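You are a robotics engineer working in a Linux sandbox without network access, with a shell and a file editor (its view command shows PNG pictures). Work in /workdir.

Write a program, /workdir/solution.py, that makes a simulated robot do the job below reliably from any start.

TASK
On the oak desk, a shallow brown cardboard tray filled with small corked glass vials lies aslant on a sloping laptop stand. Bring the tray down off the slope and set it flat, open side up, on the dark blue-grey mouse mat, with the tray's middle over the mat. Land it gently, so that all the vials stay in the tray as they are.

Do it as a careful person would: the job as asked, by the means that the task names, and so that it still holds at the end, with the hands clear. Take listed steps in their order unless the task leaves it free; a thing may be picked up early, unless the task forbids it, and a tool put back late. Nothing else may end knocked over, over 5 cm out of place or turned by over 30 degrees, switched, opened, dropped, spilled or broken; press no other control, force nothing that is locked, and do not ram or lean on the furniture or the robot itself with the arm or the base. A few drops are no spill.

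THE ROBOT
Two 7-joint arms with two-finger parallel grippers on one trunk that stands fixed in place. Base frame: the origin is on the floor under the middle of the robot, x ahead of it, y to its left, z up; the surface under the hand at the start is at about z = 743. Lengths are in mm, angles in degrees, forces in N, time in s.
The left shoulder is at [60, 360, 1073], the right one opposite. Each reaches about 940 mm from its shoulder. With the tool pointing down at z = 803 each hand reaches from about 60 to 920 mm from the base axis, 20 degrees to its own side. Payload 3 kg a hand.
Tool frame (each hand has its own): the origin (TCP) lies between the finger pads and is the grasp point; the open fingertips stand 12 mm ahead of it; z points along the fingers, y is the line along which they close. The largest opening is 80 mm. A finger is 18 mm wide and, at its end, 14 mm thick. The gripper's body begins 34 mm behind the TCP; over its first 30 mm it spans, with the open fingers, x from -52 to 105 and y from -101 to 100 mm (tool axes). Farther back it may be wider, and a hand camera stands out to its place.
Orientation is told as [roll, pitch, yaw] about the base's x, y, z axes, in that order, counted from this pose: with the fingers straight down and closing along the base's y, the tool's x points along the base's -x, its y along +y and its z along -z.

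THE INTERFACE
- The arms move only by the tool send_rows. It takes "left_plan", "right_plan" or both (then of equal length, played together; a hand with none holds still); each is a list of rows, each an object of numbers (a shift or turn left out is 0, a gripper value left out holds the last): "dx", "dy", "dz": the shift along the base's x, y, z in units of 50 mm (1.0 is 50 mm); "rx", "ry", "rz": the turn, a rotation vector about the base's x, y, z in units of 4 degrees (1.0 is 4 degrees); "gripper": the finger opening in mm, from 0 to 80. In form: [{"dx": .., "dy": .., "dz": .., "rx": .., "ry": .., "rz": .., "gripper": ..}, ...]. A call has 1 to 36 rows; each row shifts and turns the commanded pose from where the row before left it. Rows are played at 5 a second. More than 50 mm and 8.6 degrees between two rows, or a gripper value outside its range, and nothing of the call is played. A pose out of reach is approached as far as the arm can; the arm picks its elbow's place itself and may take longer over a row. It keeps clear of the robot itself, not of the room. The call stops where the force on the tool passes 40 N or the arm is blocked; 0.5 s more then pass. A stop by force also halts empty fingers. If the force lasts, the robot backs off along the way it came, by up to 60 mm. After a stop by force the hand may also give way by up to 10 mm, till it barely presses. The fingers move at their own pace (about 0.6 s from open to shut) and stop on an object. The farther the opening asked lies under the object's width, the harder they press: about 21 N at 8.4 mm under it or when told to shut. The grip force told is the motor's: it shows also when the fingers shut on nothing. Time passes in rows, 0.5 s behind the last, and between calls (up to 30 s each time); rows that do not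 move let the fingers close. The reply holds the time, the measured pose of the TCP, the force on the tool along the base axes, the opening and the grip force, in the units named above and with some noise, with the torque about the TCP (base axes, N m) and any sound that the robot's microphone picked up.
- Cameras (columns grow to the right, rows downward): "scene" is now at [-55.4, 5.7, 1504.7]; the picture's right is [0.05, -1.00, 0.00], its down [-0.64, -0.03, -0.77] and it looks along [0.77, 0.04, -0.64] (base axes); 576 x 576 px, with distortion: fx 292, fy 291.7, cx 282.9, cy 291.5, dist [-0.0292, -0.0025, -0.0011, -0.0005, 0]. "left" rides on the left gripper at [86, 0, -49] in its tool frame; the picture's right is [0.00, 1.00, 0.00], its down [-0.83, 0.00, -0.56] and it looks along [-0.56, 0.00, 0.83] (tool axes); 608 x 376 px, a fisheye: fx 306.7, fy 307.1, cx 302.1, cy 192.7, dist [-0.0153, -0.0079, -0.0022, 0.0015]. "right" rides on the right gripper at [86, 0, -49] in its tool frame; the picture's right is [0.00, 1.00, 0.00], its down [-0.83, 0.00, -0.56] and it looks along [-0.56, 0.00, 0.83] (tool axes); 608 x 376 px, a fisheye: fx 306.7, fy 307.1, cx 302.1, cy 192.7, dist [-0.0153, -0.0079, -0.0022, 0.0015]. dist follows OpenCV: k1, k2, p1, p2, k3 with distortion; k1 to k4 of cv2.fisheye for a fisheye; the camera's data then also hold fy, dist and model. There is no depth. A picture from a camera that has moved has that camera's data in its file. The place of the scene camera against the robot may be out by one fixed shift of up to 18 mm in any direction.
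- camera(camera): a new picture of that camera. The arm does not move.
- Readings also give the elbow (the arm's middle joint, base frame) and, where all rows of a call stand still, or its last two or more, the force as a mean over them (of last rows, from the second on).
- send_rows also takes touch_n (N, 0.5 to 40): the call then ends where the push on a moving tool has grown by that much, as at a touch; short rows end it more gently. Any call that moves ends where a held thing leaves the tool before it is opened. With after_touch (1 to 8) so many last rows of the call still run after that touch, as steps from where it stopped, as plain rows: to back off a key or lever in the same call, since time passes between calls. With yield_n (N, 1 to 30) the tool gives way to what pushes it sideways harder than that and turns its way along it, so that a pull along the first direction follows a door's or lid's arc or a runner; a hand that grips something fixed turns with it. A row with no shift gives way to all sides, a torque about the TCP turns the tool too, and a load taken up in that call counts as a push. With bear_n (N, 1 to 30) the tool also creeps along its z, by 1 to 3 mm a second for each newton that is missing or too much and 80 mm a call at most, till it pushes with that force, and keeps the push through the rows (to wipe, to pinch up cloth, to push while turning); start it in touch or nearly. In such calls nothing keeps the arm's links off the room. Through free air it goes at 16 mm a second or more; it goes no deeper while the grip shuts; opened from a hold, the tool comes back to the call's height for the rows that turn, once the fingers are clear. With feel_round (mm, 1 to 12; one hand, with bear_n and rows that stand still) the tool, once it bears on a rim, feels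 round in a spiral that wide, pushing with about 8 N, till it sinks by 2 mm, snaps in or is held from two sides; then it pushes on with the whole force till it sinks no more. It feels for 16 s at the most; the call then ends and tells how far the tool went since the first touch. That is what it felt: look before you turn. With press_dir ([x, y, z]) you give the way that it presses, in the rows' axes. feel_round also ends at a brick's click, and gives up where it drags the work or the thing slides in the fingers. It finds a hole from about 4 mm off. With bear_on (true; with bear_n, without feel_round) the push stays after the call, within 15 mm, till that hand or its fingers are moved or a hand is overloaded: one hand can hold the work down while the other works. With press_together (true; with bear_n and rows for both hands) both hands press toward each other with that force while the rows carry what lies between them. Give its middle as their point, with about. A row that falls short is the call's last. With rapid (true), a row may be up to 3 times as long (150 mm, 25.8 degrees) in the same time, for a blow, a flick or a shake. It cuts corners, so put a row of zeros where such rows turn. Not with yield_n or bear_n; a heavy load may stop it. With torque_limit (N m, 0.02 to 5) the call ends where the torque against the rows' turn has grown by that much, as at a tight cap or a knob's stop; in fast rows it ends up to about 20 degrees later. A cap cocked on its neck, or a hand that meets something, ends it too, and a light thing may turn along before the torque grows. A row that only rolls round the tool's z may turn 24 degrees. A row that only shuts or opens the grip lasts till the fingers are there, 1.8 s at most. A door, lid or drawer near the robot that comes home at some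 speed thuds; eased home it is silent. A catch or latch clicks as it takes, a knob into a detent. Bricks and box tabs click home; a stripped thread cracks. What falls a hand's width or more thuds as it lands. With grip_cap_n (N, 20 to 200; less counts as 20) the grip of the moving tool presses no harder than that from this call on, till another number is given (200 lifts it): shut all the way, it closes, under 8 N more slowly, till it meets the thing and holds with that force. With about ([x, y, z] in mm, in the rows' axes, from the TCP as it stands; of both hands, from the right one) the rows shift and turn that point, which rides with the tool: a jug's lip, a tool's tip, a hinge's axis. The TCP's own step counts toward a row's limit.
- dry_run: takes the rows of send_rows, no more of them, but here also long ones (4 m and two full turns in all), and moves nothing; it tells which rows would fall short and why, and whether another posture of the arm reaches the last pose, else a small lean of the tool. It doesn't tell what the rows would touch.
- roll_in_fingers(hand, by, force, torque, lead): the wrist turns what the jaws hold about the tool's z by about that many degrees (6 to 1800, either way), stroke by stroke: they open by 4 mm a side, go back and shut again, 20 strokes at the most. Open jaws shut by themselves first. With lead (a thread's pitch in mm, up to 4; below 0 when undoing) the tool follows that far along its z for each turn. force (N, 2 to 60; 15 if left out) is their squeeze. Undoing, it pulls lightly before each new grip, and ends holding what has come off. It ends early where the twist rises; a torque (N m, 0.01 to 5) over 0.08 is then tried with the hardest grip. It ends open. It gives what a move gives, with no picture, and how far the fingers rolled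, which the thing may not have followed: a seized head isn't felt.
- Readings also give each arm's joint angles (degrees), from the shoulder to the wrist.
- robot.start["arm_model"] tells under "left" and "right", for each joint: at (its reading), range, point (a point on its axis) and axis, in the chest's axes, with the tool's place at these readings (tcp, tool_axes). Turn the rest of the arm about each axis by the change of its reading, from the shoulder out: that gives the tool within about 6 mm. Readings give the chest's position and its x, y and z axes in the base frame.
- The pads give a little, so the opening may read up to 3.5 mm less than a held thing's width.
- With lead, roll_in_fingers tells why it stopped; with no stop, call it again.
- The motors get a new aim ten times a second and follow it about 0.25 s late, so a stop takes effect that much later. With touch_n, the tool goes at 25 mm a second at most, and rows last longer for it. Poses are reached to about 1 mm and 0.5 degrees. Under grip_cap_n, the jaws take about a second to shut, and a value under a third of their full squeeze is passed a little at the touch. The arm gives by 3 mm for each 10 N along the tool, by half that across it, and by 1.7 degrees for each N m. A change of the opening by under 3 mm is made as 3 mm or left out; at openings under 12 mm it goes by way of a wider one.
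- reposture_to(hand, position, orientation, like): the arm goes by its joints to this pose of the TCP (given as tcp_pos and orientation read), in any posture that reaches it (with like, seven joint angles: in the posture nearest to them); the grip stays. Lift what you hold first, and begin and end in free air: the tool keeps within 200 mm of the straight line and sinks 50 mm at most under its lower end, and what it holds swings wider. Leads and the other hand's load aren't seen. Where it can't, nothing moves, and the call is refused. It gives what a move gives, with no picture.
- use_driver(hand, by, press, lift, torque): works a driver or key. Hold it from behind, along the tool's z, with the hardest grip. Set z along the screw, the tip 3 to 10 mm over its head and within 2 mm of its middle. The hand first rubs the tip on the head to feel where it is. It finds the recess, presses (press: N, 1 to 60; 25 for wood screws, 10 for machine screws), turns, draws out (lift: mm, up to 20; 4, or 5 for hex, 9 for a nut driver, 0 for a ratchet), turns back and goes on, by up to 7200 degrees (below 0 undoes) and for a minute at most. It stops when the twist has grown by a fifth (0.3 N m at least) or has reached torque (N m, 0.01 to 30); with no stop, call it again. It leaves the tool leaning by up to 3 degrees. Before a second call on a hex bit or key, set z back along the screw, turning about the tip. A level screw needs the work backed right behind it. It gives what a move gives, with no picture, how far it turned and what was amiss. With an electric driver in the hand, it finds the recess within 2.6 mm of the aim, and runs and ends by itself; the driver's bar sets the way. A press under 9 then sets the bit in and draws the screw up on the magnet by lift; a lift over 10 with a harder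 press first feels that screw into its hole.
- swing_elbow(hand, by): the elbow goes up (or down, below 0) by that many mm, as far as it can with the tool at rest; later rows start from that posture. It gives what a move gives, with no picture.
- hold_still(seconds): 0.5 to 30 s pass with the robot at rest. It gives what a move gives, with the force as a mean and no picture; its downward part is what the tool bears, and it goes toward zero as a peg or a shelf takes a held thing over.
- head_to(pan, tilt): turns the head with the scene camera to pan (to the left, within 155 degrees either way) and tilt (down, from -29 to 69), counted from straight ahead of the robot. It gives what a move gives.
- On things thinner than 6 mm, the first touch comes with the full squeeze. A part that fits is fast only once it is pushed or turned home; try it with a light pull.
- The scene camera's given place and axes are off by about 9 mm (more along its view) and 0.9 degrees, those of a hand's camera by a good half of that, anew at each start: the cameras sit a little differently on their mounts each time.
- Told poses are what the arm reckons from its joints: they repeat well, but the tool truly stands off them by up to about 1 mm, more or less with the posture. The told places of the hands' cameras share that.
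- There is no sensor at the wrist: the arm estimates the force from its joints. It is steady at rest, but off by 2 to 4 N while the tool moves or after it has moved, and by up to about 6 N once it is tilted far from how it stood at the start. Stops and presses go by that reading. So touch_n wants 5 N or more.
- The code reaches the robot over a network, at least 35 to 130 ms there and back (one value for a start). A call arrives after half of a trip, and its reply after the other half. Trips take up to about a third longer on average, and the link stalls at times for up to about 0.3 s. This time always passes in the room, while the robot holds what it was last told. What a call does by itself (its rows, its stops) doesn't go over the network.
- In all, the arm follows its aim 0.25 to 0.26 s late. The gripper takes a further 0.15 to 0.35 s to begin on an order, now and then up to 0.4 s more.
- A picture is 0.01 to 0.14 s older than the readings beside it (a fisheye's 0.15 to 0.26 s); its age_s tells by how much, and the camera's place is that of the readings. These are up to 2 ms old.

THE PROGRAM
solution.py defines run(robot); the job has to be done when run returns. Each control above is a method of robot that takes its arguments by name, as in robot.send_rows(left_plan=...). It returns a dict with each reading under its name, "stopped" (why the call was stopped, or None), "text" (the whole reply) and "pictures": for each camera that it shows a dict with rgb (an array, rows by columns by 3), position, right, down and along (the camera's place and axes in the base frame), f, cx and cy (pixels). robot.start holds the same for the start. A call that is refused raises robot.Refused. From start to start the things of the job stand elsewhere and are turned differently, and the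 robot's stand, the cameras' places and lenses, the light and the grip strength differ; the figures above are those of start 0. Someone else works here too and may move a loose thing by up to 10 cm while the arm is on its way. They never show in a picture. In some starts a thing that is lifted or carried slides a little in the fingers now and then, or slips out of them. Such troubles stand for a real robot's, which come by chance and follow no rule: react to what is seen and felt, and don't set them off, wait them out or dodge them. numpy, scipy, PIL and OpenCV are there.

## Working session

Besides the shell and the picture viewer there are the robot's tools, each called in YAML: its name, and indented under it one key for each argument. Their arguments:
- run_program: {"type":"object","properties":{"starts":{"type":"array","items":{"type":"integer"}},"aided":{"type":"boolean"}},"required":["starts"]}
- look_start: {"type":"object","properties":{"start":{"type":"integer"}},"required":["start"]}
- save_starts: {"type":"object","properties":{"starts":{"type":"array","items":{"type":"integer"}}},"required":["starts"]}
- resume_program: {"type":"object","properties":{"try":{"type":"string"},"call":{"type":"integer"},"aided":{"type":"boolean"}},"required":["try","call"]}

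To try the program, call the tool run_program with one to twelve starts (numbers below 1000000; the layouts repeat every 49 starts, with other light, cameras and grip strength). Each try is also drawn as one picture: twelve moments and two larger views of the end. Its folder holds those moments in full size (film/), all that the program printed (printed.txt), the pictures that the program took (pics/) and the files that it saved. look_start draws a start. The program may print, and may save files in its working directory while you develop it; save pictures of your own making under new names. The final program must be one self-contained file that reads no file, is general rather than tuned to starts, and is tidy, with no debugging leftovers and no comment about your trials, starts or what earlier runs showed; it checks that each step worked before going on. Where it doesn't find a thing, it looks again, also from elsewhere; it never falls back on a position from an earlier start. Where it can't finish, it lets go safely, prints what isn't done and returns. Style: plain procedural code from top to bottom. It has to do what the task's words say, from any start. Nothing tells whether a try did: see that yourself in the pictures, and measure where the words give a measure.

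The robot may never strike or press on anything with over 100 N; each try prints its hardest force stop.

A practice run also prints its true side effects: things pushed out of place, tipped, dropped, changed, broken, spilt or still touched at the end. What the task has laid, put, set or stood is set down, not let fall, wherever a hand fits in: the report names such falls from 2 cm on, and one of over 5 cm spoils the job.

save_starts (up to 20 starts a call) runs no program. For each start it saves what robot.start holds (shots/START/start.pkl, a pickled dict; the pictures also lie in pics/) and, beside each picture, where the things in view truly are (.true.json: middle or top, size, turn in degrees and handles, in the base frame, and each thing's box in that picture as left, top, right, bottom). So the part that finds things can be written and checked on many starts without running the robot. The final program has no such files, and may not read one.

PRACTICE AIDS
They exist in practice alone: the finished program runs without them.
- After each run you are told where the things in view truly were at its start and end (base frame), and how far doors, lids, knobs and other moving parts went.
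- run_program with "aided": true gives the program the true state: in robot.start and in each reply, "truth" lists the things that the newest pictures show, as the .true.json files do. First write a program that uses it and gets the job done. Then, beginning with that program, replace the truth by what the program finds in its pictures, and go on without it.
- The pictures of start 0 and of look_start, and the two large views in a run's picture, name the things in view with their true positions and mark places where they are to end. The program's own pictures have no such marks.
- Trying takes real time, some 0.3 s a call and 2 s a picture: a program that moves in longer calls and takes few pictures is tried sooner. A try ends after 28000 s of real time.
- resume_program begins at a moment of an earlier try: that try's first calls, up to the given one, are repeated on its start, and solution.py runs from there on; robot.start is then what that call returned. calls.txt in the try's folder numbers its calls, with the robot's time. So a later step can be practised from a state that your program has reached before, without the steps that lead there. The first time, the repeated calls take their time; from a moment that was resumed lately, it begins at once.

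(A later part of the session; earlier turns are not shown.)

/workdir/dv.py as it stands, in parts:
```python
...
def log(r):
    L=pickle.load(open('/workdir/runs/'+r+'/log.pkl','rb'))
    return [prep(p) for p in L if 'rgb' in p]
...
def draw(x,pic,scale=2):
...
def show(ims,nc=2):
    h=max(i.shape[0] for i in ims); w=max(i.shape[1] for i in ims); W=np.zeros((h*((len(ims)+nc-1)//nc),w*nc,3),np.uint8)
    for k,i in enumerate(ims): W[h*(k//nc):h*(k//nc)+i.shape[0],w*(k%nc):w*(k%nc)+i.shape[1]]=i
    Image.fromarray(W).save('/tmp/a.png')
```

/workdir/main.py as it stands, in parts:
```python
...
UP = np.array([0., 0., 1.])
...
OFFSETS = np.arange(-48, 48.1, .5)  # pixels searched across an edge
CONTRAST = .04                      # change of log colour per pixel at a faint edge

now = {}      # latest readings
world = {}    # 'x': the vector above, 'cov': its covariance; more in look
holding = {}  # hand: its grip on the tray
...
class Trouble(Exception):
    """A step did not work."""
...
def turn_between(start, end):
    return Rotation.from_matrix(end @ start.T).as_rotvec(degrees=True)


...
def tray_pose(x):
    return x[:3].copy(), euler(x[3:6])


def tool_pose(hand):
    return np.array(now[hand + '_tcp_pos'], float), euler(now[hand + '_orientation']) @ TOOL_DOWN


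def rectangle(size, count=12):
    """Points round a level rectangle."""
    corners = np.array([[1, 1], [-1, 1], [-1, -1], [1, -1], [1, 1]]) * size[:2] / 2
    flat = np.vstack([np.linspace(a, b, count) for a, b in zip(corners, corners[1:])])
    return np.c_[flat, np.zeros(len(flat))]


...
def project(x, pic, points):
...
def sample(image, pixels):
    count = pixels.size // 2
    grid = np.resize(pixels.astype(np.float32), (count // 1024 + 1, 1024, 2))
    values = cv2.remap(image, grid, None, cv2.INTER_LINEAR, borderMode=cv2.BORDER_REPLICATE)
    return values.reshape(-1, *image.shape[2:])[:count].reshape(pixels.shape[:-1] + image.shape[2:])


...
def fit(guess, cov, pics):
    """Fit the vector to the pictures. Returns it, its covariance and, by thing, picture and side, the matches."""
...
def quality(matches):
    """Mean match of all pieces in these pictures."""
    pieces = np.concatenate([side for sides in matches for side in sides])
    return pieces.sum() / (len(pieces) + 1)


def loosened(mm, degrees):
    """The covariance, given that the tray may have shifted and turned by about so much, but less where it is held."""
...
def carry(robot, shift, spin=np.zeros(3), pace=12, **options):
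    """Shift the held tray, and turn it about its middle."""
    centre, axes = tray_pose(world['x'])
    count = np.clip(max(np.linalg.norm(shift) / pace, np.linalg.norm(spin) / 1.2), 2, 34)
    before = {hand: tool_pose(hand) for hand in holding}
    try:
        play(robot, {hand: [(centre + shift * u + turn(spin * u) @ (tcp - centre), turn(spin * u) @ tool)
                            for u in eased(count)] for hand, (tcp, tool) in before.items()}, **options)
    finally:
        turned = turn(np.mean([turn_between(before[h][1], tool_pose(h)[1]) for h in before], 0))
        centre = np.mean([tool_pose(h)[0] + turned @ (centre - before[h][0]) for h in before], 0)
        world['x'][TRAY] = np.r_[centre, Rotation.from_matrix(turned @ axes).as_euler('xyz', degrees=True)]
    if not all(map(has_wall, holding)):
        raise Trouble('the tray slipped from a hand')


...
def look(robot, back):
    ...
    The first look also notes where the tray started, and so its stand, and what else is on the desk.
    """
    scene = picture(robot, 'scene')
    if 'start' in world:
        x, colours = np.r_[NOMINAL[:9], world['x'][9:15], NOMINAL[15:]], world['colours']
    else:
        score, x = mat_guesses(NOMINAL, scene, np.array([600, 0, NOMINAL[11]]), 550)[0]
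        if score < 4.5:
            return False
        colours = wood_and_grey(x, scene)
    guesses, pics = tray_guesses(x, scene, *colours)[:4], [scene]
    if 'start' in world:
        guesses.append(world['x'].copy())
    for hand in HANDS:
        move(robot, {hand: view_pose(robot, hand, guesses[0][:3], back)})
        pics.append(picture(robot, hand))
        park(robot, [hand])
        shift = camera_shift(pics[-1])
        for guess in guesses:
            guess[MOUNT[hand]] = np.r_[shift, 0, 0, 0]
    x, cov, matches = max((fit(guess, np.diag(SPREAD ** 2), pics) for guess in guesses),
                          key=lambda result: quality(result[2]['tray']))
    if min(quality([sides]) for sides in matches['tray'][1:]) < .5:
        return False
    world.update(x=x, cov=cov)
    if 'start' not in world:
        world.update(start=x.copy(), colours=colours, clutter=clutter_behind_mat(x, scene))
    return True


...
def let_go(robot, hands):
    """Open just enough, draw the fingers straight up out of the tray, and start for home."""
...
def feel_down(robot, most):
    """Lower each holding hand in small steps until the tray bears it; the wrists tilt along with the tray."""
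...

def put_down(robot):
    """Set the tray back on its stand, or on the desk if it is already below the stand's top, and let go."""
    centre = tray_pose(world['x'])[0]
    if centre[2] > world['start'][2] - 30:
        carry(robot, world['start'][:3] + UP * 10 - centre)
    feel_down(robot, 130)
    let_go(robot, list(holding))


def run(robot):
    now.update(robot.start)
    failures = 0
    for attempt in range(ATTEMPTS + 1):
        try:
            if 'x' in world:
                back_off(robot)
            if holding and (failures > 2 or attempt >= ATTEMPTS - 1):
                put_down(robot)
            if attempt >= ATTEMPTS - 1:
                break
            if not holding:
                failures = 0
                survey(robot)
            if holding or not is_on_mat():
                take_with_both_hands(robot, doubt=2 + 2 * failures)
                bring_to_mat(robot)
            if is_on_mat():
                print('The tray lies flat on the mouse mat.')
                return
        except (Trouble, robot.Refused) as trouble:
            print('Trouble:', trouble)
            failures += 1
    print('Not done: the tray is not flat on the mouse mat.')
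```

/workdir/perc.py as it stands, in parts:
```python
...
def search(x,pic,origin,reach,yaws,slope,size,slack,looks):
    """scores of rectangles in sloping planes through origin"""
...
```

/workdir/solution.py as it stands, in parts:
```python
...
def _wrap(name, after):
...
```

```bash
cd /workdir && sed -n 312,465p main.py
```

```text
    normals = np.gradient(pixels, axis=1)[..., ::-1] * [-1, 1]
    normals /= np.linalg.norm(normals, axis=-1, keepdims=True)
    slopes = ((np.array(nudged) - pixels) * normals).sum(-1).mean(-1).T / .01
    grid = pixels[:, :, None] + normals[:, :, None] * OFFSETS[:, None]
    change = np.gradient(sample(pic['tones'], grid), .5, axis=2) * in_picture(pic, grid)[..., None]
    change = np.sort(change, axis=1)[:, 3:9].mean(1)
    if thing == 'mat':
        strength = np.maximum(change[..., 0] - change[..., 2], 0) / 2
    else:
        strength = edge_strength(change) * np.where(change.mean(-1) * np.c_[signs] < 0, .5, 1)
    peak = (strength > np.roll(strength, 1, 1)) & (strength >= np.roll(strength, -1, 1))
    return np.array(sides), slopes, peak * strength ** 2 / (strength ** 2 + CONTRAST ** 2)


def settle(slopes, peaks, prior, tries=60):
    """The step, in spreads about prior, that lays most pieces on edges; annealed from many beginnings.

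    Returns the step, its information matrix and how well each piece then matches.
    """
    widths = [8, 5.5, 4, 2.8, 2, 1.4, 1, .8]
    bells = [np.exp(-(OFFSETS[:, None] - OFFSETS) ** 2 / (2 * width ** 2)) for width in widths]
    tables = [(width, peaks @ bell + 1e-6, peaks * OFFSETS @ bell) for width, bell in zip(widths, bells)]
    merit = np.minimum(gaussian_filter1d(peaks, 1.6, axis=1) * 4, 1)
    rows, unit = np.arange(len(peaks)), np.eye(len(prior))

    def columns(steps):
        return np.clip(np.rint((steps @ slopes.T - OFFSETS[0]) * 2), 0, len(OFFSETS) - 1).astype(int)

    top = None
    for first in (0, 2, 3, 4, 2, 3, 4):
        noise = dice.normal(size=(tries, len(prior)))
        if top is None:
            steps = noise * np.linspace(0, 1, tries)[:, None]
        else:
            stiff = unit + slopes.T @ slopes * len(prior) / (len(rows) + 1) / (2 * widths[first]) ** 2
            steps = top[1] + noise @ np.linalg.cholesky(np.linalg.inv(stiff)).T
        for width, mass, moment in tables[first:]:
            for _ in range(3):
                at = rows, columns(steps)
                weights = 2 * mass[at] / (mass[at] + .3) / width ** 2
                information = (slopes.T * weights[:, None]) @ slopes + unit
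                pull = (weights * moment[at] / mass[at]) @ slopes + prior
                steps = np.linalg.solve(information, pull[..., None])[..., 0]
        match = merit[rows, columns(steps)]
        scores = 2 * match.sum(1) - ((steps - prior) ** 2).sum(1) / 2
        i = scores.argmax()
        if top is None or scores[i] > top[0]:
            top = scores[i], steps[i], information[i], match[i]
    return top[1:]


def fit(guess, cov, pics):
    """Fit the vector to the pictures. Returns it, its covariance and, by thing, picture and side, the matches."""
    root, x = np.linalg.cholesky(cov), guess.copy()
    views = [(thing, i) for thing in ('tray', 'mat') for i in range(len(pics))]
    for _ in range(3):
        sides, slopes, peaks = zip(*[edge_pieces(x, pics[i], thing) for thing, i in views])
        step, information, match = settle(np.vstack(slopes) @ root, np.vstack(peaks), np.linalg.solve(root, guess - x))
        x = x + root @ step
    matches = {'tray': [], 'mat': []}
    for (thing, _), side, part in zip(views, sides, np.split(match, np.cumsum([len(s) for s in sides]))):
        matches[thing].append([part[side == k] for k in range(4)])
    return x, root @ np.linalg.inv(information) @ root.T, matches


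def quality(matches):
    """Mean match of all pieces in these pictures."""
    pieces = np.concatenate([side for sides in matches for side in sides])
    return pieces.sum() / (len(pieces) + 1)


def loosened(mm, degrees):
    """The covariance, given that the tray may have shifted and turned by about so much, but less where it is held."""
    centre, axes = tray_pose(world['x'])
    stiffness = np.diag(np.repeat([mm, degrees], 3) ** -2.)
    for hand in holding:
        moves = np.c_[np.eye(3), np.radians(np.cross(axes.T, tool_pose(hand)[0] - centre)).T]
        stiffness += moves.T @ moves / 4
    rest = np.r_[1, 1, .3, 2, 2, .5, .5, np.zeros(20), .3]
    return world['cov'] + block_diag(np.linalg.inv(stiffness), np.diag(rest ** 2))


def track(pics, mm, degrees):
    """Update the tray's pose from pictures that show it about where it should be; tells whether they do."""
    x, cov, matches = fit(world['x'], loosened(mm, degrees), pics)
    found = quality(matches['tray']) > .48
    if found:
        world.update(x=x, cov=cov)
    return found


def track_mat(pics):
    """Follow the mat if another place explains its edges clearly better."""
    x, cov = world['x'], loosened(1, .2)
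    wide = cov + np.diag(np.r_[np.zeros(9), 15, 15, 0, 3, np.zeros(21)] ** 2)
    fits = [fit(x, cov, pics)]
    fits += [fit(guess, wide, pics) for pic in pics for _, guess in mat_guesses(x, pic, x[9:12], 130)[:2]]
    found = [sum(side.sum() for sides in matches['mat'] for side in sides) for _, _, matches in fits]
    if max(found) > 1.3 * found[0] + 3:
        world.update(zip(('x', 'cov'), fits[np.argmax(found)]))


# ---------------------------------------------------------------- arm motion

def shoulder(robot, hand):
    return np.array(robot.start['chest position']) + robot.start['arm_model'][hand]['point'][1]


def stretch(robot, hand, tcp, axes):
    """Distance from the shoulder to the wrist, which lies 207 mm behind the TCP and 88 mm to its side."""
    span = tcp - 207 * axes[:, 2] - shoulder(robot, hand)
    along = span @ axes[:, 2]
    return np.hypot(along, np.linalg.norm(span - along * axes[:, 2]) - 88)


def heading(robot, hand, tcp, axes):
    """The tool's yaw, unwound to the last joint's range, and how far that is from the range's middle."""
    span = tcp - shoulder(robot, hand)
    middle = np.degrees(np.arctan2(span[1], span[0])) + (-45 if hand == 'left' else 45)
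    twist = (np.degrees(np.arctan2(-axes[0, 1], axes[1, 1])) - middle + 180) % 360 - 180
    return middle + twist, abs(twist)


def eased(count):
    return (1 - np.cos(np.linspace(0, np.pi, int(np.ceil(count)) + 1))) / 2


def play(robot, paths, opening=None, **options):
    """Send each hand along its list of poses, and check that it got there."""
    plans = {}
    for hand, path in paths.items():
        steps = [np.r_[(b[0] - a[0]) / 50, turn_between(a[1], b[1]) / 4] for a, b in zip(path, path[1:])]
        plans[hand] = [dict(zip(('dx', 'dy', 'dz', 'rx', 'ry', 'rz'), map(float, step)))
                       for step in steps + [np.zeros(6)] * 2]
        if opening is not None:
            plans[hand][0]['gripper'] = opening
    for i in range(0, len(plans[hand]), 36):
        now.update(robot.send_rows(**{h + '_plan': rows[i:i + 36] for h, rows in plans.items()}, **options))
        if now['stopped']:
            raise Trouble('a move was stopped: %s' % now['stopped'])
    for hand, path in paths.items():
        tcp, axes = tool_pose(hand)
        if np.linalg.norm(tcp - path[-1][0]) > 8 or np.linalg.norm(turn_between(axes, path[-1][1])) > 4:
            raise Trouble('the %s hand fell short' % hand)


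def move(robot, goals, pace=30, **options):
    """Move empty hands in straight lines, turning the way that the last joint allows."""
    legs, count = {}, 1
    for hand, (goal, goal_axes) in goals.items():
        tcp, axes = tool_pose(hand)
        spin = heading(robot, hand, goal, goal_axes)[0] - heading(robot, hand, tcp, axes)[0]
        lean = turn_between(turn(UP * spin) @ axes, goal_axes)
        legs[hand] = tcp, axes, goal - tcp, spin, lean
```

```bash
cd /workdir && cat > /tmp/v.py <<'E'
from dv import *
L=log('023_start224')
for i,p in enumerate(L): print(i,p['camera'],p['t'],None if p['x'] is None else p['x'][:9], p['holding'])
show([draw(L[3]['x'],L[0],1),draw(L[3]['x'],L[1],1),draw(L[3]['x'],L[2],1),draw(L[5]['x'],L[5],1),draw(L[6]['x'],L[5],1),draw(L[11]['x'],L[8],1)],3)
E
cp /tmp/v.py v_.py; python v_.py; cat runs/023_start224/calls.txt | head -120 | cut -c1-150 | awk 'NR<45 || NR%10==0'
```

```text
0 scene 5.4 None {}
1 left 13.9 None {}
2 right 23.3 None {}
3 left 34.7 [ 836.9  324.2  869.2   10.3   -0.3 -136.   334.9  404.8   42.6] {}
4 left 36.9 [ 837.1  324.3  873.1   10.4    0.1 -136.2  334.3  404.1   42.5] {}
5 right 56.5 [ 757.4  243.9  873.9   10.3   -0.2 -135.5  334.   403.9   42.5] {'left': ('side', np.float64(-62.5866589263363), -1)}
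6 right 58.0 [ 757.4  243.9  873.9   10.3   -0.2 -135.5  334.   403.9   42.5] {'left': ('side', np.float64(-62.5866589263363), -1)}
7 right 59.6 [ 757.4  243.9  873.9   10.3   -0.2 -135.5  334.   403.9   42.5] {'left': ('side', np.float64(-62.5866589263363), -1)}
8 scene 86.1 [ 836.7  323.   878.    10.    -0.3 -135.8  334.   403.9   42.5] {}
9 left 93.4 [ 836.7  323.   878.    10.    -0.3 -135.8  334.   403.9   42.5] {}
10 right 103.0 [ 836.7  323.   878.    10.    -0.3 -135.8  334.   403.9   42.5] {}
11 left 115.0 [ 835.9  325.6  868.6   10.1   -0.6 -136.1  336.8  405.9   42.7] {}
12 left 117.3 [ 837.4  326.4  870.4   10.5   -0.2 -136.1  336.4  405.4   42.5] {}
13 right 136.9 [ 755.5  246.   874.    10.1   -0.5 -136.   336.5  405.6   42.5] {'left': ('side', np.float64(-62.057842314080375), -1)}
14 right 139.1 [ 754.6  247.2  873.2   11.2   -0.6 -135.9  336.   404.6   42.6] {'left': ('side', np.float64(-62.057842314080375), -1)}
15 left 156.7 [ 755.   247.5  872.3   10.8   -0.5 -135.8  336.3  404.1   42.7] {'right': ('side', np.float64(122.94215768591963), 1)}
16 left 159.0 [ 756.   245.1  870.7   10.6   -1.3 -136.1  335.2  403.2   42.8] {'right': ('side', np.float64(122.94215768591963), 1)}
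17 scene 166.3 [ 752.2  244.4  873.6   10.4   -0.4 -135.5  334.2  403.    42.1] {'right': ('side', np.float64(122.94215768591963), 1), 'left': ('low', np.float64(-118.13908911585571), 1)}
18 right 166.3 [ 752.2  244.4  873.6   10.4   -0.4 -135.5  334.2  403.    42.1] {'right': ('side', np.float64(122.94215768591963), 1), 'left': ('low', np.float64(-118.13908911585571), 1)}
19 scene 177.0 [ 563.1   33.6  908.    10.4   -0.5 -135.6  334.2  403.    42.1] {'right': ('side', np.float64(122.94215768591963), 1), 'left': ('low', np.float64(-118.13908911585571), 1)}
20 right 177.0 [ 563.1   33.6  908.    10.4   -0.5 -135.6  334.2  403.    42.1] {'right': ('side', np.float64(122.94215768591963), 1), 'left': ('low', np.float64(-118.13908911585571), 1)}
21 left 177.0 [ 563.1   33.6  908.    10.4   -0.5 -135.6  334.2  403.    42.1] {'right': ('side', np.float64(122.94215768591963), 1), 'left': ('low', np.float64(-118.13908911585571), 1)}
22 left 208.0 [ 562.9   33.   784.9    0.     0.  -135.6  333.3  402.2   42. ] {}
23 right 208.0 [ 562.9   33.   784.9    0.     0.  -135.6  333.3  402.2   42. ] {}
24 scene 214.3 [ 562.9   31.9  789.1    0.2   -0.9 -135.7  334.5  403.    41.9] {}
1 4.4 s send_rows
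2 5.4 s head_to
3 5.5 s camera
4 13.9 s send_rows
5 13.9 s camera
6 17.9 s send_rows
7 23.3 s send_rows
8 23.4 s camera
9 28.6 s send_rows
10 34.7 s send_rows
11 34.8 s camera
12 36.9 s send_rows
13 37.0 s camera
14 40.4 s send_rows
15 43.0 s send_rows
16 44.3 s send_rows
17 49.9 s send_rows
18 56.5 s send_rows
19 56.6 s camera
20 58.0 s send_rows
21 58.1 s camera
22 59.6 s send_rows
23 59.6 s camera
24 62.9 s send_rows
25 64.1 s send_rows
26 65.2 s send_rows
27 66.4 s send_rows
28 67.6 s send_rows
29 68.8 s send_rows
30 70.0 s send_rows
31 71.1 s send_rows
32 72.3 s send_rows
33 74.3 s send_rows
34 76.5 s send_rows
35 78.5 s send_rows
36 85.1 s send_rows
37 86.1 s head_to
38 86.2 s camera
39 93.4 s send_rows
40 93.5 s camera
41 97.5 s send_rows
42 103.0 s send_rows
43 103.0 s camera
44 108.2 s send_rows
50 123.5 s send_rows
60 147.7 s send_rows
70 166.4 s camera
80 186.9 s send_rows
90 198.7 s send_rows
100 214.6 s camera
```

View /tmp/a.png

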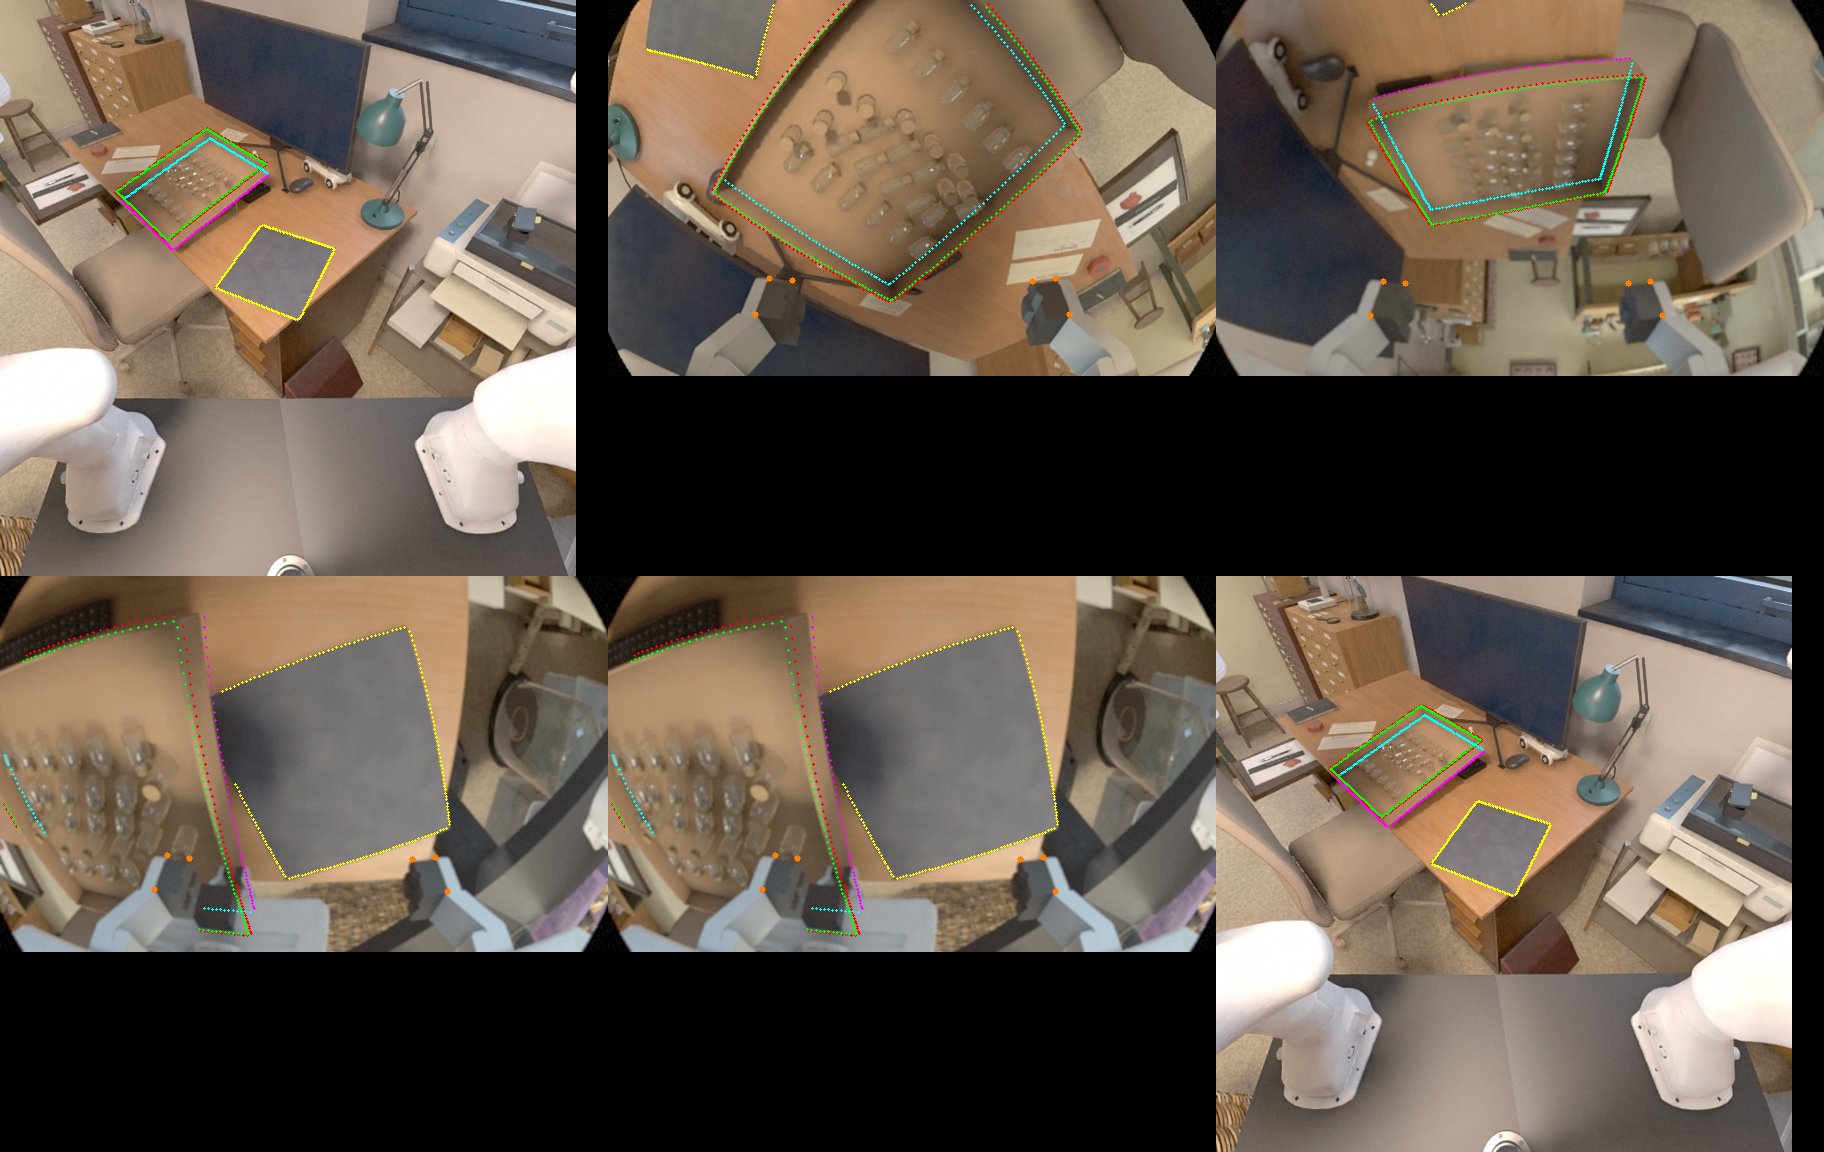

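View /workdir/runs/023_start224/film.png

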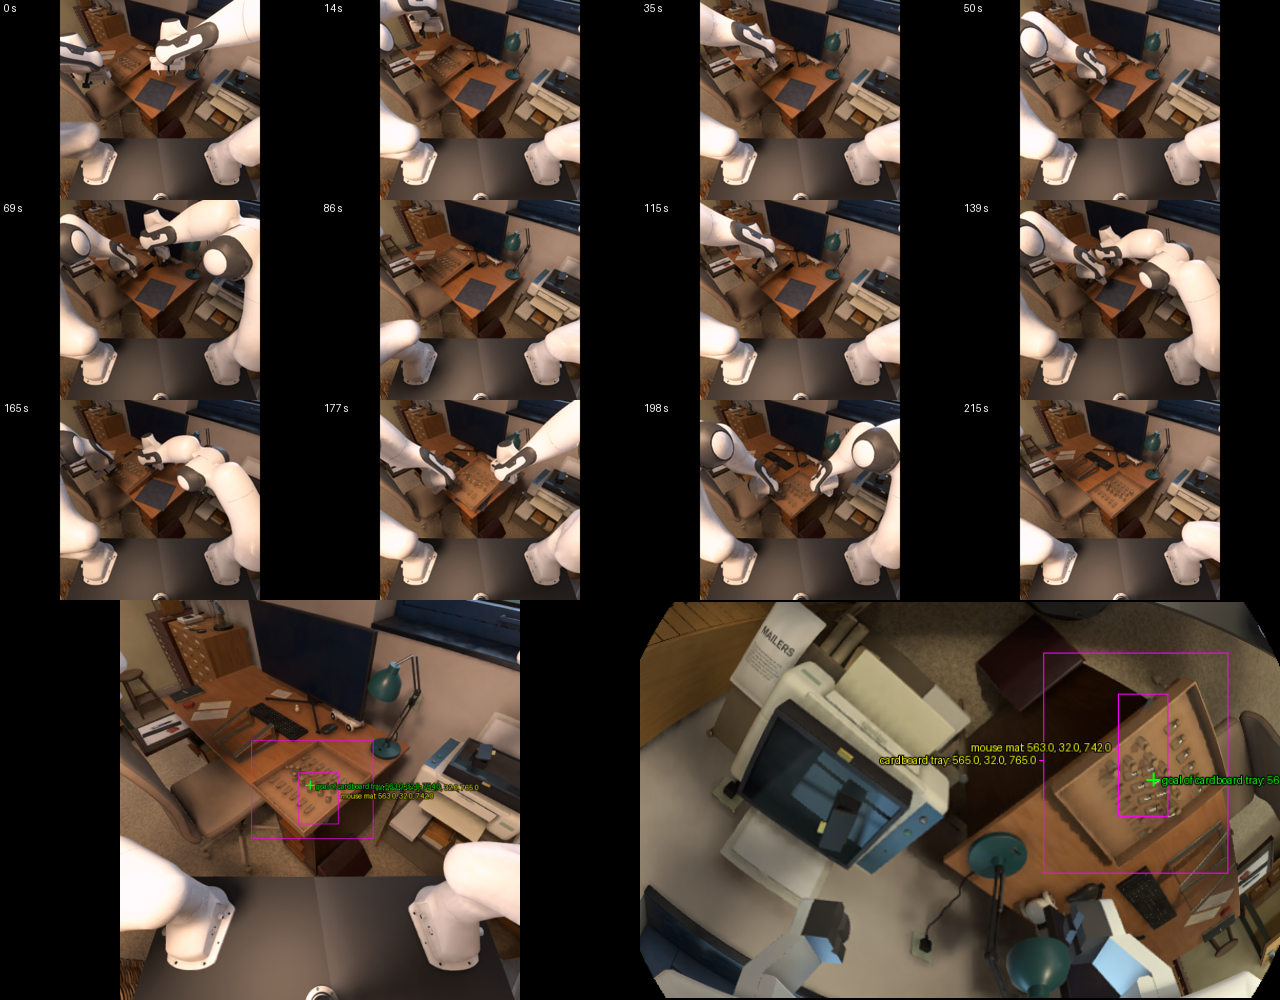

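```bash
cd /workdir && cat > v_.py <<'E'
from dv import *
L=log('023_start224')
g=lambda p,s=1.5: cv2.resize((255*(p['rgb']/255.)**.6).astype(np.uint8),None,fx=s,fy=s,interpolation=cv2.INTER_CUBIC)
show([g(L[1]),g(L[9]),g(L[5]),g(L[13])],2)
E
python v_.py
```

```text
(no output)
```

View /tmp/a.png

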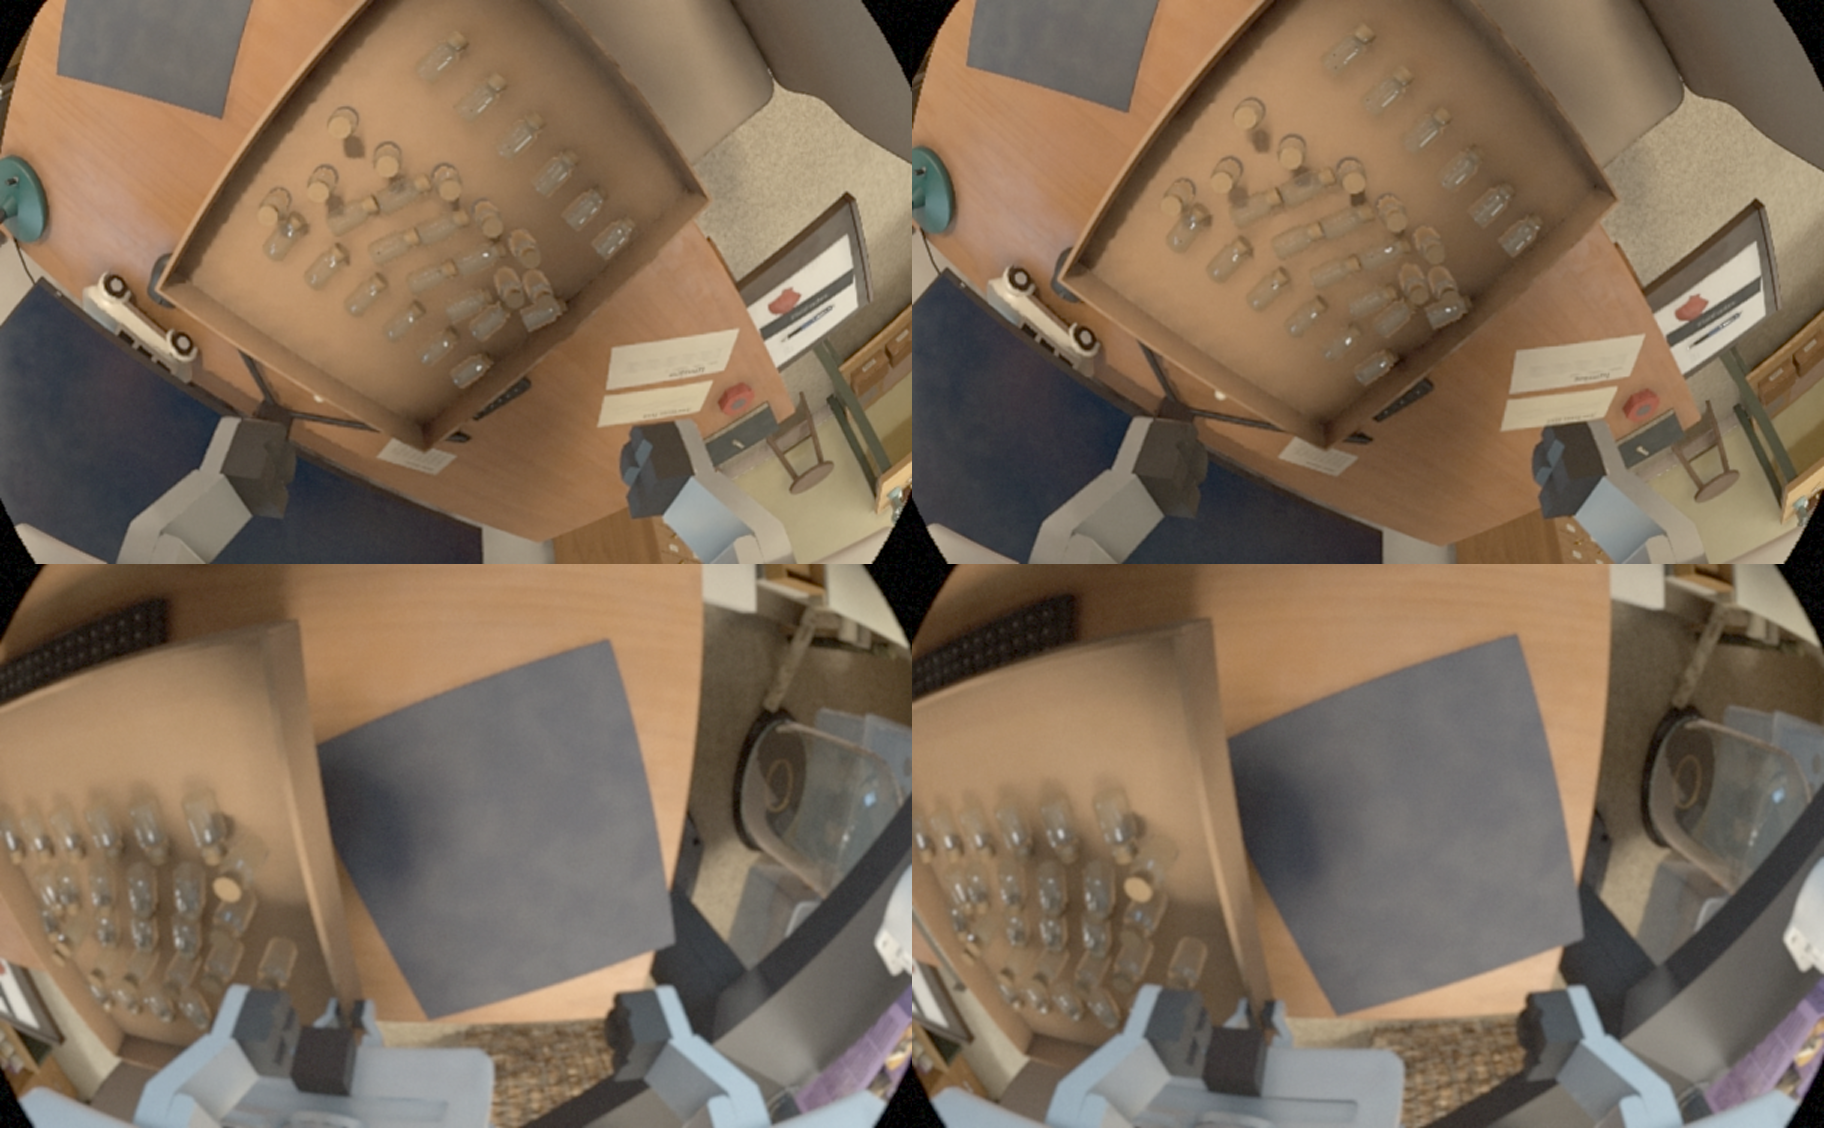

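```bash
cd /workdir && cat > v_.py <<'E'
from dv import *
ims=[]
for r in ('023_start224','023_start220','023_start227'):
    L=log(r); x0=[p['x'] for p in L if p['x'] is not None][0]
    c,T=tray_pose(x0)
    for p in [q for q in L if q['camera']=='scene'][-1:]:
        X,Y=np.meshgrid(np.arange(-300,300,1.),np.arange(300,-300,-1.))
        P=c+np.dstack([X,Y,0*X-x0[8]])@T.T
        im=sample((255*(p['rgb']/255.)**.6).astype(np.float32),project(p['x'],p,P)).astype(np.uint8).copy()
        for k in range(0,600,50): cv2.line(im,(k,0),(k,10),(255,255,0)); cv2.line(im,(0,k),(10,k),(255,255,0))
        cv2.rectangle(im,(int(300-x0[6]/2),int(300-x0[7]/2)),(int(300+x0[6]/2),int(300+x0[7]/2)),(255,0,0))
        ims.append(im)
show(ims,3)
E
python v_.py; ls runs/023_start224/film; ls runs/023_start224/pics | head -5
```

```text
00_0s.png
01_14s.png
02_35s.png
03_50s.png
04_69s.png
05_86s.png
06_115s.png
07_139s.png
08_165s.png
09_177s.png
10_198s.png
11_215s.png
000_left.json
000_left.png
000_right.json
000_right.png
000_scene.json
```

View /tmp/a.png

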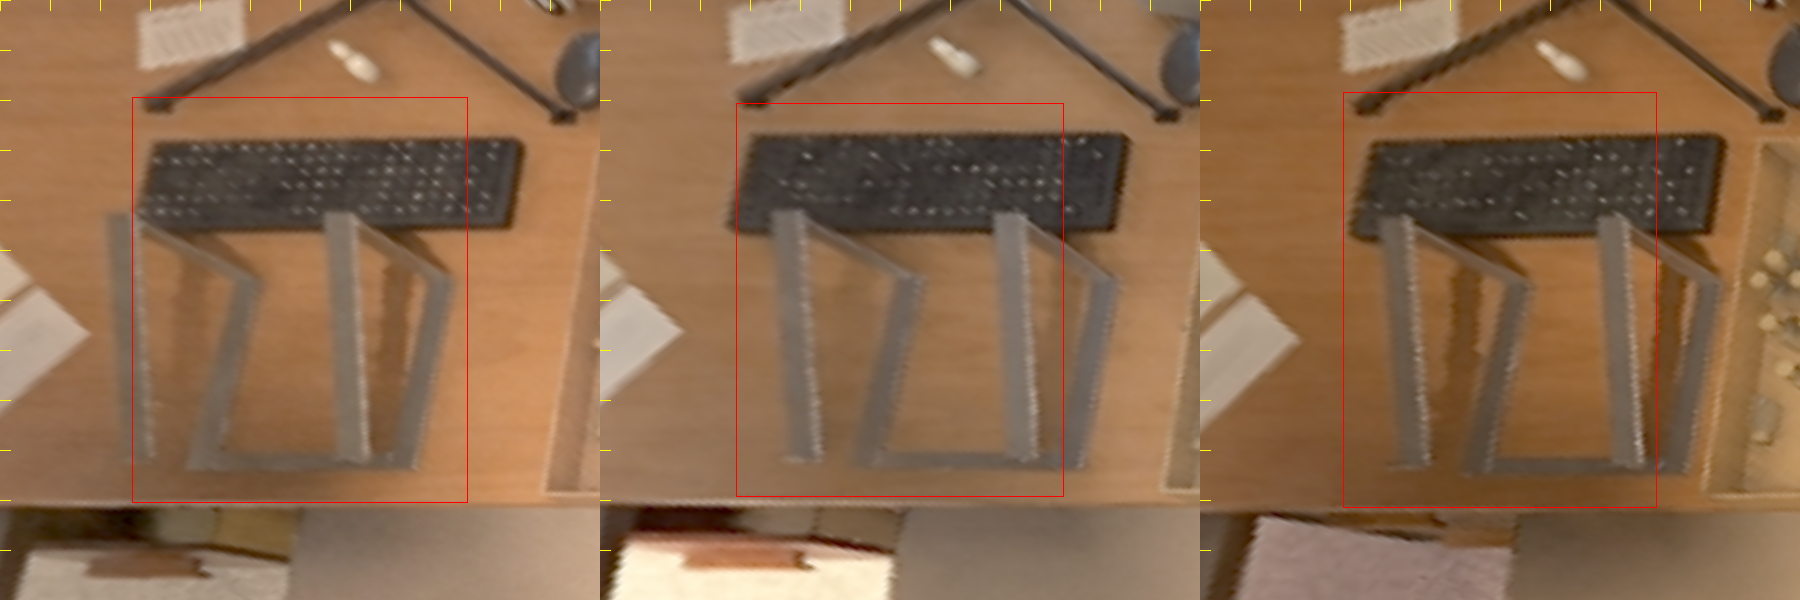

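```bash
cd /workdir
cat > v_.py <<'E'
from dv import *
import os
def sharp(p):
    t=np.log(np.asarray(p['rgb'],np.float32)+12).mean(-1)
    g=lambda s: np.hypot(*np.gradient(cv2.GaussianBlur(t,(0,0),s)))
    a,b=g(.7),g(2.5); m=np.zeros(t.shape,bool); m[20:270,100:500]=1
    return np.percentile(a[m],99.5)/np.percentile(b[m],99.5)
for d in sorted(glob.glob('runs/01[2-9]_start*')+glob.glob('runs/02[23]_start*')):
    if not os.path.exists(d+'/dev.txt'): continue
    T=open(d+'/dev.txt').read().splitlines()
    L=log(d[5:])
    import re
    q=[re.search(r'q(0\.\d+)',l).group(1)[2:] for l in T if l.startswith('track ')]
    lk=[max(re.findall(r'\d+/\d+/\d+',l),key=lambda s:sum(map(int,s.split('/')))) for l in T if l.startswith('look')]
    print(d[5:], '%.2f %.2f'%(sharp(L[1]),sharp(L[2])), lk, ' '.join(q))
E
python v_.py
```

```text
012_start152 2.05 2.40 ['66/58/70'] 55 73 68 78 69 69 75 84
012_start153 2.09 2.15 ['70/59/60'] 62 79 61 76 67 69
012_start157 2.42 2.15 ['76/76/71'] 61 81 80 74 83 80
012_start174 2.19 2.53 ['70/66/69'] 82 79 73 75 74 85
012_start183 2.78 2.34 ['70/73/71'] 70 79 70 74 78 83
012_start188 2.33 2.11 ['70/60/57'] 62 79 59 75 70 54 86 70
012_start190 2.51 2.39 ['72/70/73'] 76 80 66 57 69 47 74 59 76 85
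012_start195 2.01 2.38 ['81/65/74'] 77 82 69 75 74 83
013_start148 1.97 1.97 ['70/66/60'] 61 65 72 73 69 77
013_start151 2.55 2.53 ['75/67/71'] 73 73 63 72 76 77 67 87
013_start155 2.22 2.40 ['82/70/67'] 74 70 60 64 71 76 70 75
013_start160 2.20 2.16 ['73/66/68'] 63 74 74 75 74 83
013_start162 2.03 2.11 ['77/62/59'] 67 73 60 66 74 79 71 80
013_start163 2.17 2.25 ['76/77/67'] 70 79 83 81 67 85
013_start188 2.35 2.10 ['70/64/59'] 67 73 61 69 68 65 86 74
013_start190 2.56 2.43 ['74/72/72'] 71 70 71 72 76 84
014_start155 2.22 2.40 ['82/69/65'] 72 68 66 65
014_start196 2.24 2.47 ['80/70/70'] 69 70 68 72 63 61 66 82
014_start198 2.40 2.40 ['74/68/77'] 75 79 76 74 65 88
014_start199 2.16 2.21 ['74/63/60'] 66 69 59 67
014_start203 2.61 2.75 ['67/71/73'] 72 76 72 72 86 82
014_start205 2.51 2.17 ['73/76/69'] 67 74 64 68 74 78
014_start207 2.45 2.52 ['71/69/62'] 69 70 71 68 69 67 74 74
014_start208 2.47 2.40 ['70/68/64'] 71 70 73 72 78 76
014_start210 2.18 2.57 ['73/58/72'] 74 78 67 65 81 82
014_start213 2.40 2.36 ['70/68/69'] 66 68 68 67 73 69 80 82
014_start214 2.50 2.03 ['78/77/65'] 81 82 60 70 69 73 80 85
014_start215 2.24 2.38 ['68/82/71'] 68 71 71 76 74 87
015_start155 2.23 2.38 ['80/67/68'] 75 72 64 62 70 71 71 77
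015_start199 2.14 2.22 ['74/63/61'] 67 71 56 62 66 67 68 73
015_start203 2.63 2.71 ['64/74/75'] 70 77 73 76 76 84
015_start205 2.53 2.16 ['74/78/68'] 71 76 59 68 85 81
016_start203 2.64 2.70 ['63/75/73'] 75 78 75 75 88 83
016_start205 2.57 2.15 ['74/77/65'] 69 68 54 64 72 81
017_start205 2.56 2.15 ['73/78/67'] 66 67 61 70 69 82
018_start203 2.64 2.69 ['63/73/73'] 69 73 74 76 87 82
018_start205 2.55 2.15 ['74/75/68'] 66 68 58 69 70 82
018_start252 2.35 2.31 ['74/63/67'] 68 74 71 67 75 75
018_start254 2.73 2.36 ['79/75/69'] 75 77 68 72 65 81
019_start203 2.58 2.76 ['65/73/71'] 72 78 72 73 73 82
019_start252 2.33 2.34 ['74/64/72'] 70 74 73 66 76 75
022_start203 2.65 2.71 ['67/72/72'] 73 77 73 73 85 81
022_start252 2.32 2.34 ['74/68/73'] 68 72 68 64 71 72
022_start301 2.38 2.48 ['80/67/74'] 76 77 70 72 79 71
023_start216 2.22 2.22 ['72/68/60'] 60 67 74 77 69 74
023_start217 2.30 2.09 ['62/68/62'] 73 78 54 57 74 75 68 77
023_start218 2.04 2.41 ['67/51/66'] 64 67 60 60 68 67 69 79
023_start219 2.36 2.23 ['70/64/71'] 65 71 68 68 71 79
023_start220 2.50 2.29 ['71/66/69'] 74 75 60 61 74 68 72 77
023_start221 2.24 2.01 ['69/68/67'] 66 73 63 69 73 81
023_start222 2.32 2.15 ['82/76/63'] 62 63 69 73 68 82
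023_start224 2.14 1.91 ['68/64/51', '72/66/53'] 62 68 48 46 48 61 67 50 55 73 73 65 73
023_start225 2.14 2.04 ['75/77/59'] 62 69 73 74 74 82
023_start226 2.41 1.87 ['74/73/57'] 61 65 73 72 72 76
023_start227 2.19 2.32 ['81/72/68'] 61 70 63 65 72 72 78 74
```

```bash
cd /workdir && grep -h '^look' runs/0{12,13,14,15,18,22,23}_*/dev.txt | grep -o '[0-9]*/[0-9]*/[0-9]*' | awk -F/ '{m=$2<$3?$2:$3; print int(m/3)*3}' | sort -n | uniq -c | tr '\n' ';'; echo
cat > v_.py <<'E'
from dv import *
import os
from multiprocessing import Pool
def job(r):
    L=log(r); p=L[3]; out=[]
    rng=np.random.default_rng(1)
    world.update(x=p['x'].copy(),cov=p['cov']); holding.clear()
    x0,_,m=fit(world['x'],loosened(4,.8),[p]); q0=quality(m['tray'])
    for far in (20,35,60,90):
        for k in range(2):
            a=rng.uniform(0,6.28); x=p['x'].copy(); c,T=tray_pose(x); x[:3]+=T@[far*np.cos(a),far*np.sin(a),0]
            world.update(x=x); x1,_,m=fit(x,loosened(4,.8),[p])
            e=(x1[:3]-x0[:3])@T
            out.append('%d(%d,%d)'%(100*quality(m['tray']),e[0],e[1]))
    return r+' %d: '%(100*q0)+' '.join(out)
R=[d[5:] for d in sorted(glob.glob('runs/023_start*')+glob.glob('runs/014_start*'))]
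with Pool(2) as P:
    for s in P.imap(job,R): print(s)
E
time python v_.py
```

```text
      1 0;      2 12;      3 15;     13 18;     12 21;     22 24;     21 27;     22 30;     10 33;      6 39;      1 48;      6 51;      4 54;     15 57;     13 60;     11 63;     21 66;     15 69;      7 72;
014_start155 71: 71(-1,0) 74(2,-3) 55(1,30) 34(20,-8) 54(-6,55) 11(-53,28) 15(43,-79) 21(-72,48)
014_start196 69: 66(-2,3) 69(1,-3) 54(0,29) 20(35,-10) 34(-21,63) 23(-61,29) 18(42,-76) 42(-80,57)
014_start198 75: 77(-1,0) 75(1,-1) 73(3,19) 31(32,-1) 37(-22,56) 23(-57,25) 13(41,-83) 20(-79,49)
014_start199 65: 66(-1,-1) 61(3,-7) 61(0,24) 22(37,-14) 27(-19,56) 12(-48,26) 23(44,-80) 14(-71,47)
014_start203 72: 44(-18,2) 71(1,-1) 68(5,17) 70(1,-3) 31(-20,58) 22(-52,25) 14(44,-85) 18(-80,48)
014_start205 69: 68(-2,0) 66(3,0) 64(5,19) 45(21,0) 62(-4,58) 23(-50,18) 16(49,-86) 20(-80,47)
014_start207 69: 40(-22,0) 41(14,-2) 40(11,24) 31(28,-7) 32(-27,52) 21(-51,24) 25(35,-81) 20(-74,52)
014_start208 70: 69(-2,0) 69(0,-1) 61(5,24) 37(19,-2) 57(-3,57) 24(-59,25) 13(44,-82) 13(-73,49)
014_start210 74: 73(-1,1) 75(0,-2) 67(4,14) 73(0,-4) 65(-3,59) 24(-55,21) 16(37,-83) 19(-77,49)
014_start213 66: 65(-2,1) 69(2,-3) 56(1,26) 25(29,-9) 30(-20,60) 27(-55,25) 14(40,-79) 23(-80,48)
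014_start214 80: 77(-1,0) 80(1,-3) 68(0,25) 25(30,-9) 57(-6,52) 11(-58,27) 19(36,-81) 16(-78,46)
014_start215 67: 68(-3,0) 70(1,-1) 56(5,23) 63(2,-2) 59(-4,59) 22(-49,27) 11(43,-84) 18(-72,49)
023_start216 59: 42(-22,2) 62(0,1) 62(4,20) 26(28,-1) 35(-23,57) 20(-52,22) 12(44,-82) 15(-80,49)
023_start217 73: 70(-1,0) 69(1,-3) 25(17,29) 27(29,-7) 31(-27,52) 15(-53,29) 17(37,-80) 18(-78,48)
023_start218 64: 66(-2,0) 67(3,-7) 62(0,24) 20(33,-8) 28(-21,57) 10(-54,28) 17(43,-79) 10(-72,49)
023_start219 69: 66(-2,0) 69(0,-2) 68(5,17) 63(2,-4) 57(-4,57) 26(-46,20) 11(38,-80) 14(-74,49)
023_start220 73: 73(-1,0) 32(18,-7) 59(0,24) 25(38,-8) 56(-3,55) 21(-57,21) 20(39,-80) 17(-74,48)
023_start221 65: 64(-2,0) 64(1,0) 66(3,14) 26(36,0) 57(-1,55) 20(-57,21) 12(46,-86) 16(-73,48)
023_start222 61: 59(-1,-3) 62(3,0) 62(6,20) 28(31,-4) 31(-21,51) 24(-54,20) 17(36,-83) 24(-70,44)
023_start224 62: 62(-1,0) 62(1,-4) 52(1,24) 23(33,-8) 43(-5,53) 19(-60,28) 15(38,-79) 21(-80,48)
023_start225 62: 62(-2,0) 61(1,0) 57(3,13) 25(32,-1) 56(-2,56) 22(-55,18) 10(42,-80) 15(-77,49)
023_start226 61: 60(-1,0) 54(2,-4) 38(18,20) 28(35,-3) 52(-4,54) 19(-51,23) 17(42,-85) 18(-77,45)
023_start227 61: 60(-1,0) 33(18,-5) 28(16,26) 22(30,-6) 50(-2,56) 19(-55,28) 19(37,-81) 20(-75,49)
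real	1m7.813s
user	2m14.293s
sys	0m0.311s
```

```bash
cd /workdir && cp main.py exp/main_023.py && python - <<'E'
s=open('main.py').read()
s=s.replace("""CONTRAST = .04                      # change of log colour per pixel at a faint edge
""","""CONTRAST = .04                      # change of log colour per pixel at a faint edge
MATCH, MATCH_HELD = .44, .34        # least match of the tray's edges; a holding hand hides some of them
""")
s=s.replace("found = quality(matches['tray']) > .48","found = quality(matches['tray']) > (MATCH_HELD if holding else MATCH)")
s=s.replace("matches['tray'][1:]) < .5:","matches['tray'][1:]) < MATCH:")
s=s.replace("""        centre = np.mean([tool_pose(h)[0] + turned @ (centre - before[h][0]) for h in before], 0)
""","""        centre = np.mean([tool_pose(h)[0] + turned @ (centre - before[h][0]) for h in before], 0)
        world['carried'] += centre - world['x'][:3]
""")
s=s.replace("""        return False
    world.update(x=x, cov=cov)
    if 'start'""","""        return False
    world.update(x=x, cov=cov, carried=np.zeros(3))
    if 'start'""")
a=s.index("def put_down"); b=s.index("def run(robot)")
s=s[:a]+'''def put_down(robot):
    """Take the tray back onto its stand, or lower it where it is if it cannot get back, and let go.

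    A hand that pushes alone holds its edge low, so that the far edge clears the stand's far rail.
    """
    axes, stand = tray_pose(world['x'])[1], tray_pose(world['start'])[1]
    out, _, high = world['carried'] @ stand
    if len(holding) == 1 and abs(high) < 8:
        carry(robot, -stand[:, 2] * (high + out / 25))
        carry(robot, -world['carried'], pace=5)
    else:
        if len(holding) == 2 and high > 8:
            carry(robot, UP * 15 - world['carried'], turn_between(axes, stand))
        feel_down(robot, 150)
    let_go(robot, list(holding))


'''+s[b:]
open('main.py','w').write(s)
E
cat build.sh
cat > hack1.py <<'E'

_take = take; _n = [0]
def take(robot, hand, *a):
    if holding and _n[0] < 3:
        _n[0] += 1; raise Trouble('forced')
    return _take(robot, hand, *a)
_wrap('carry', lambda r, *a: '%s F%s' % (world['carried'] @ tray_pose(world['start'])[1], [np.array(now[h + '_ft_force']) for h in holding]))
E
./build.sh; cat hack1.py >> solution.py
```

```text
#!/bin/sh
cd /workdir; cat main.py dev_tail.py > solution.py; python -m py_compile solution.py
```

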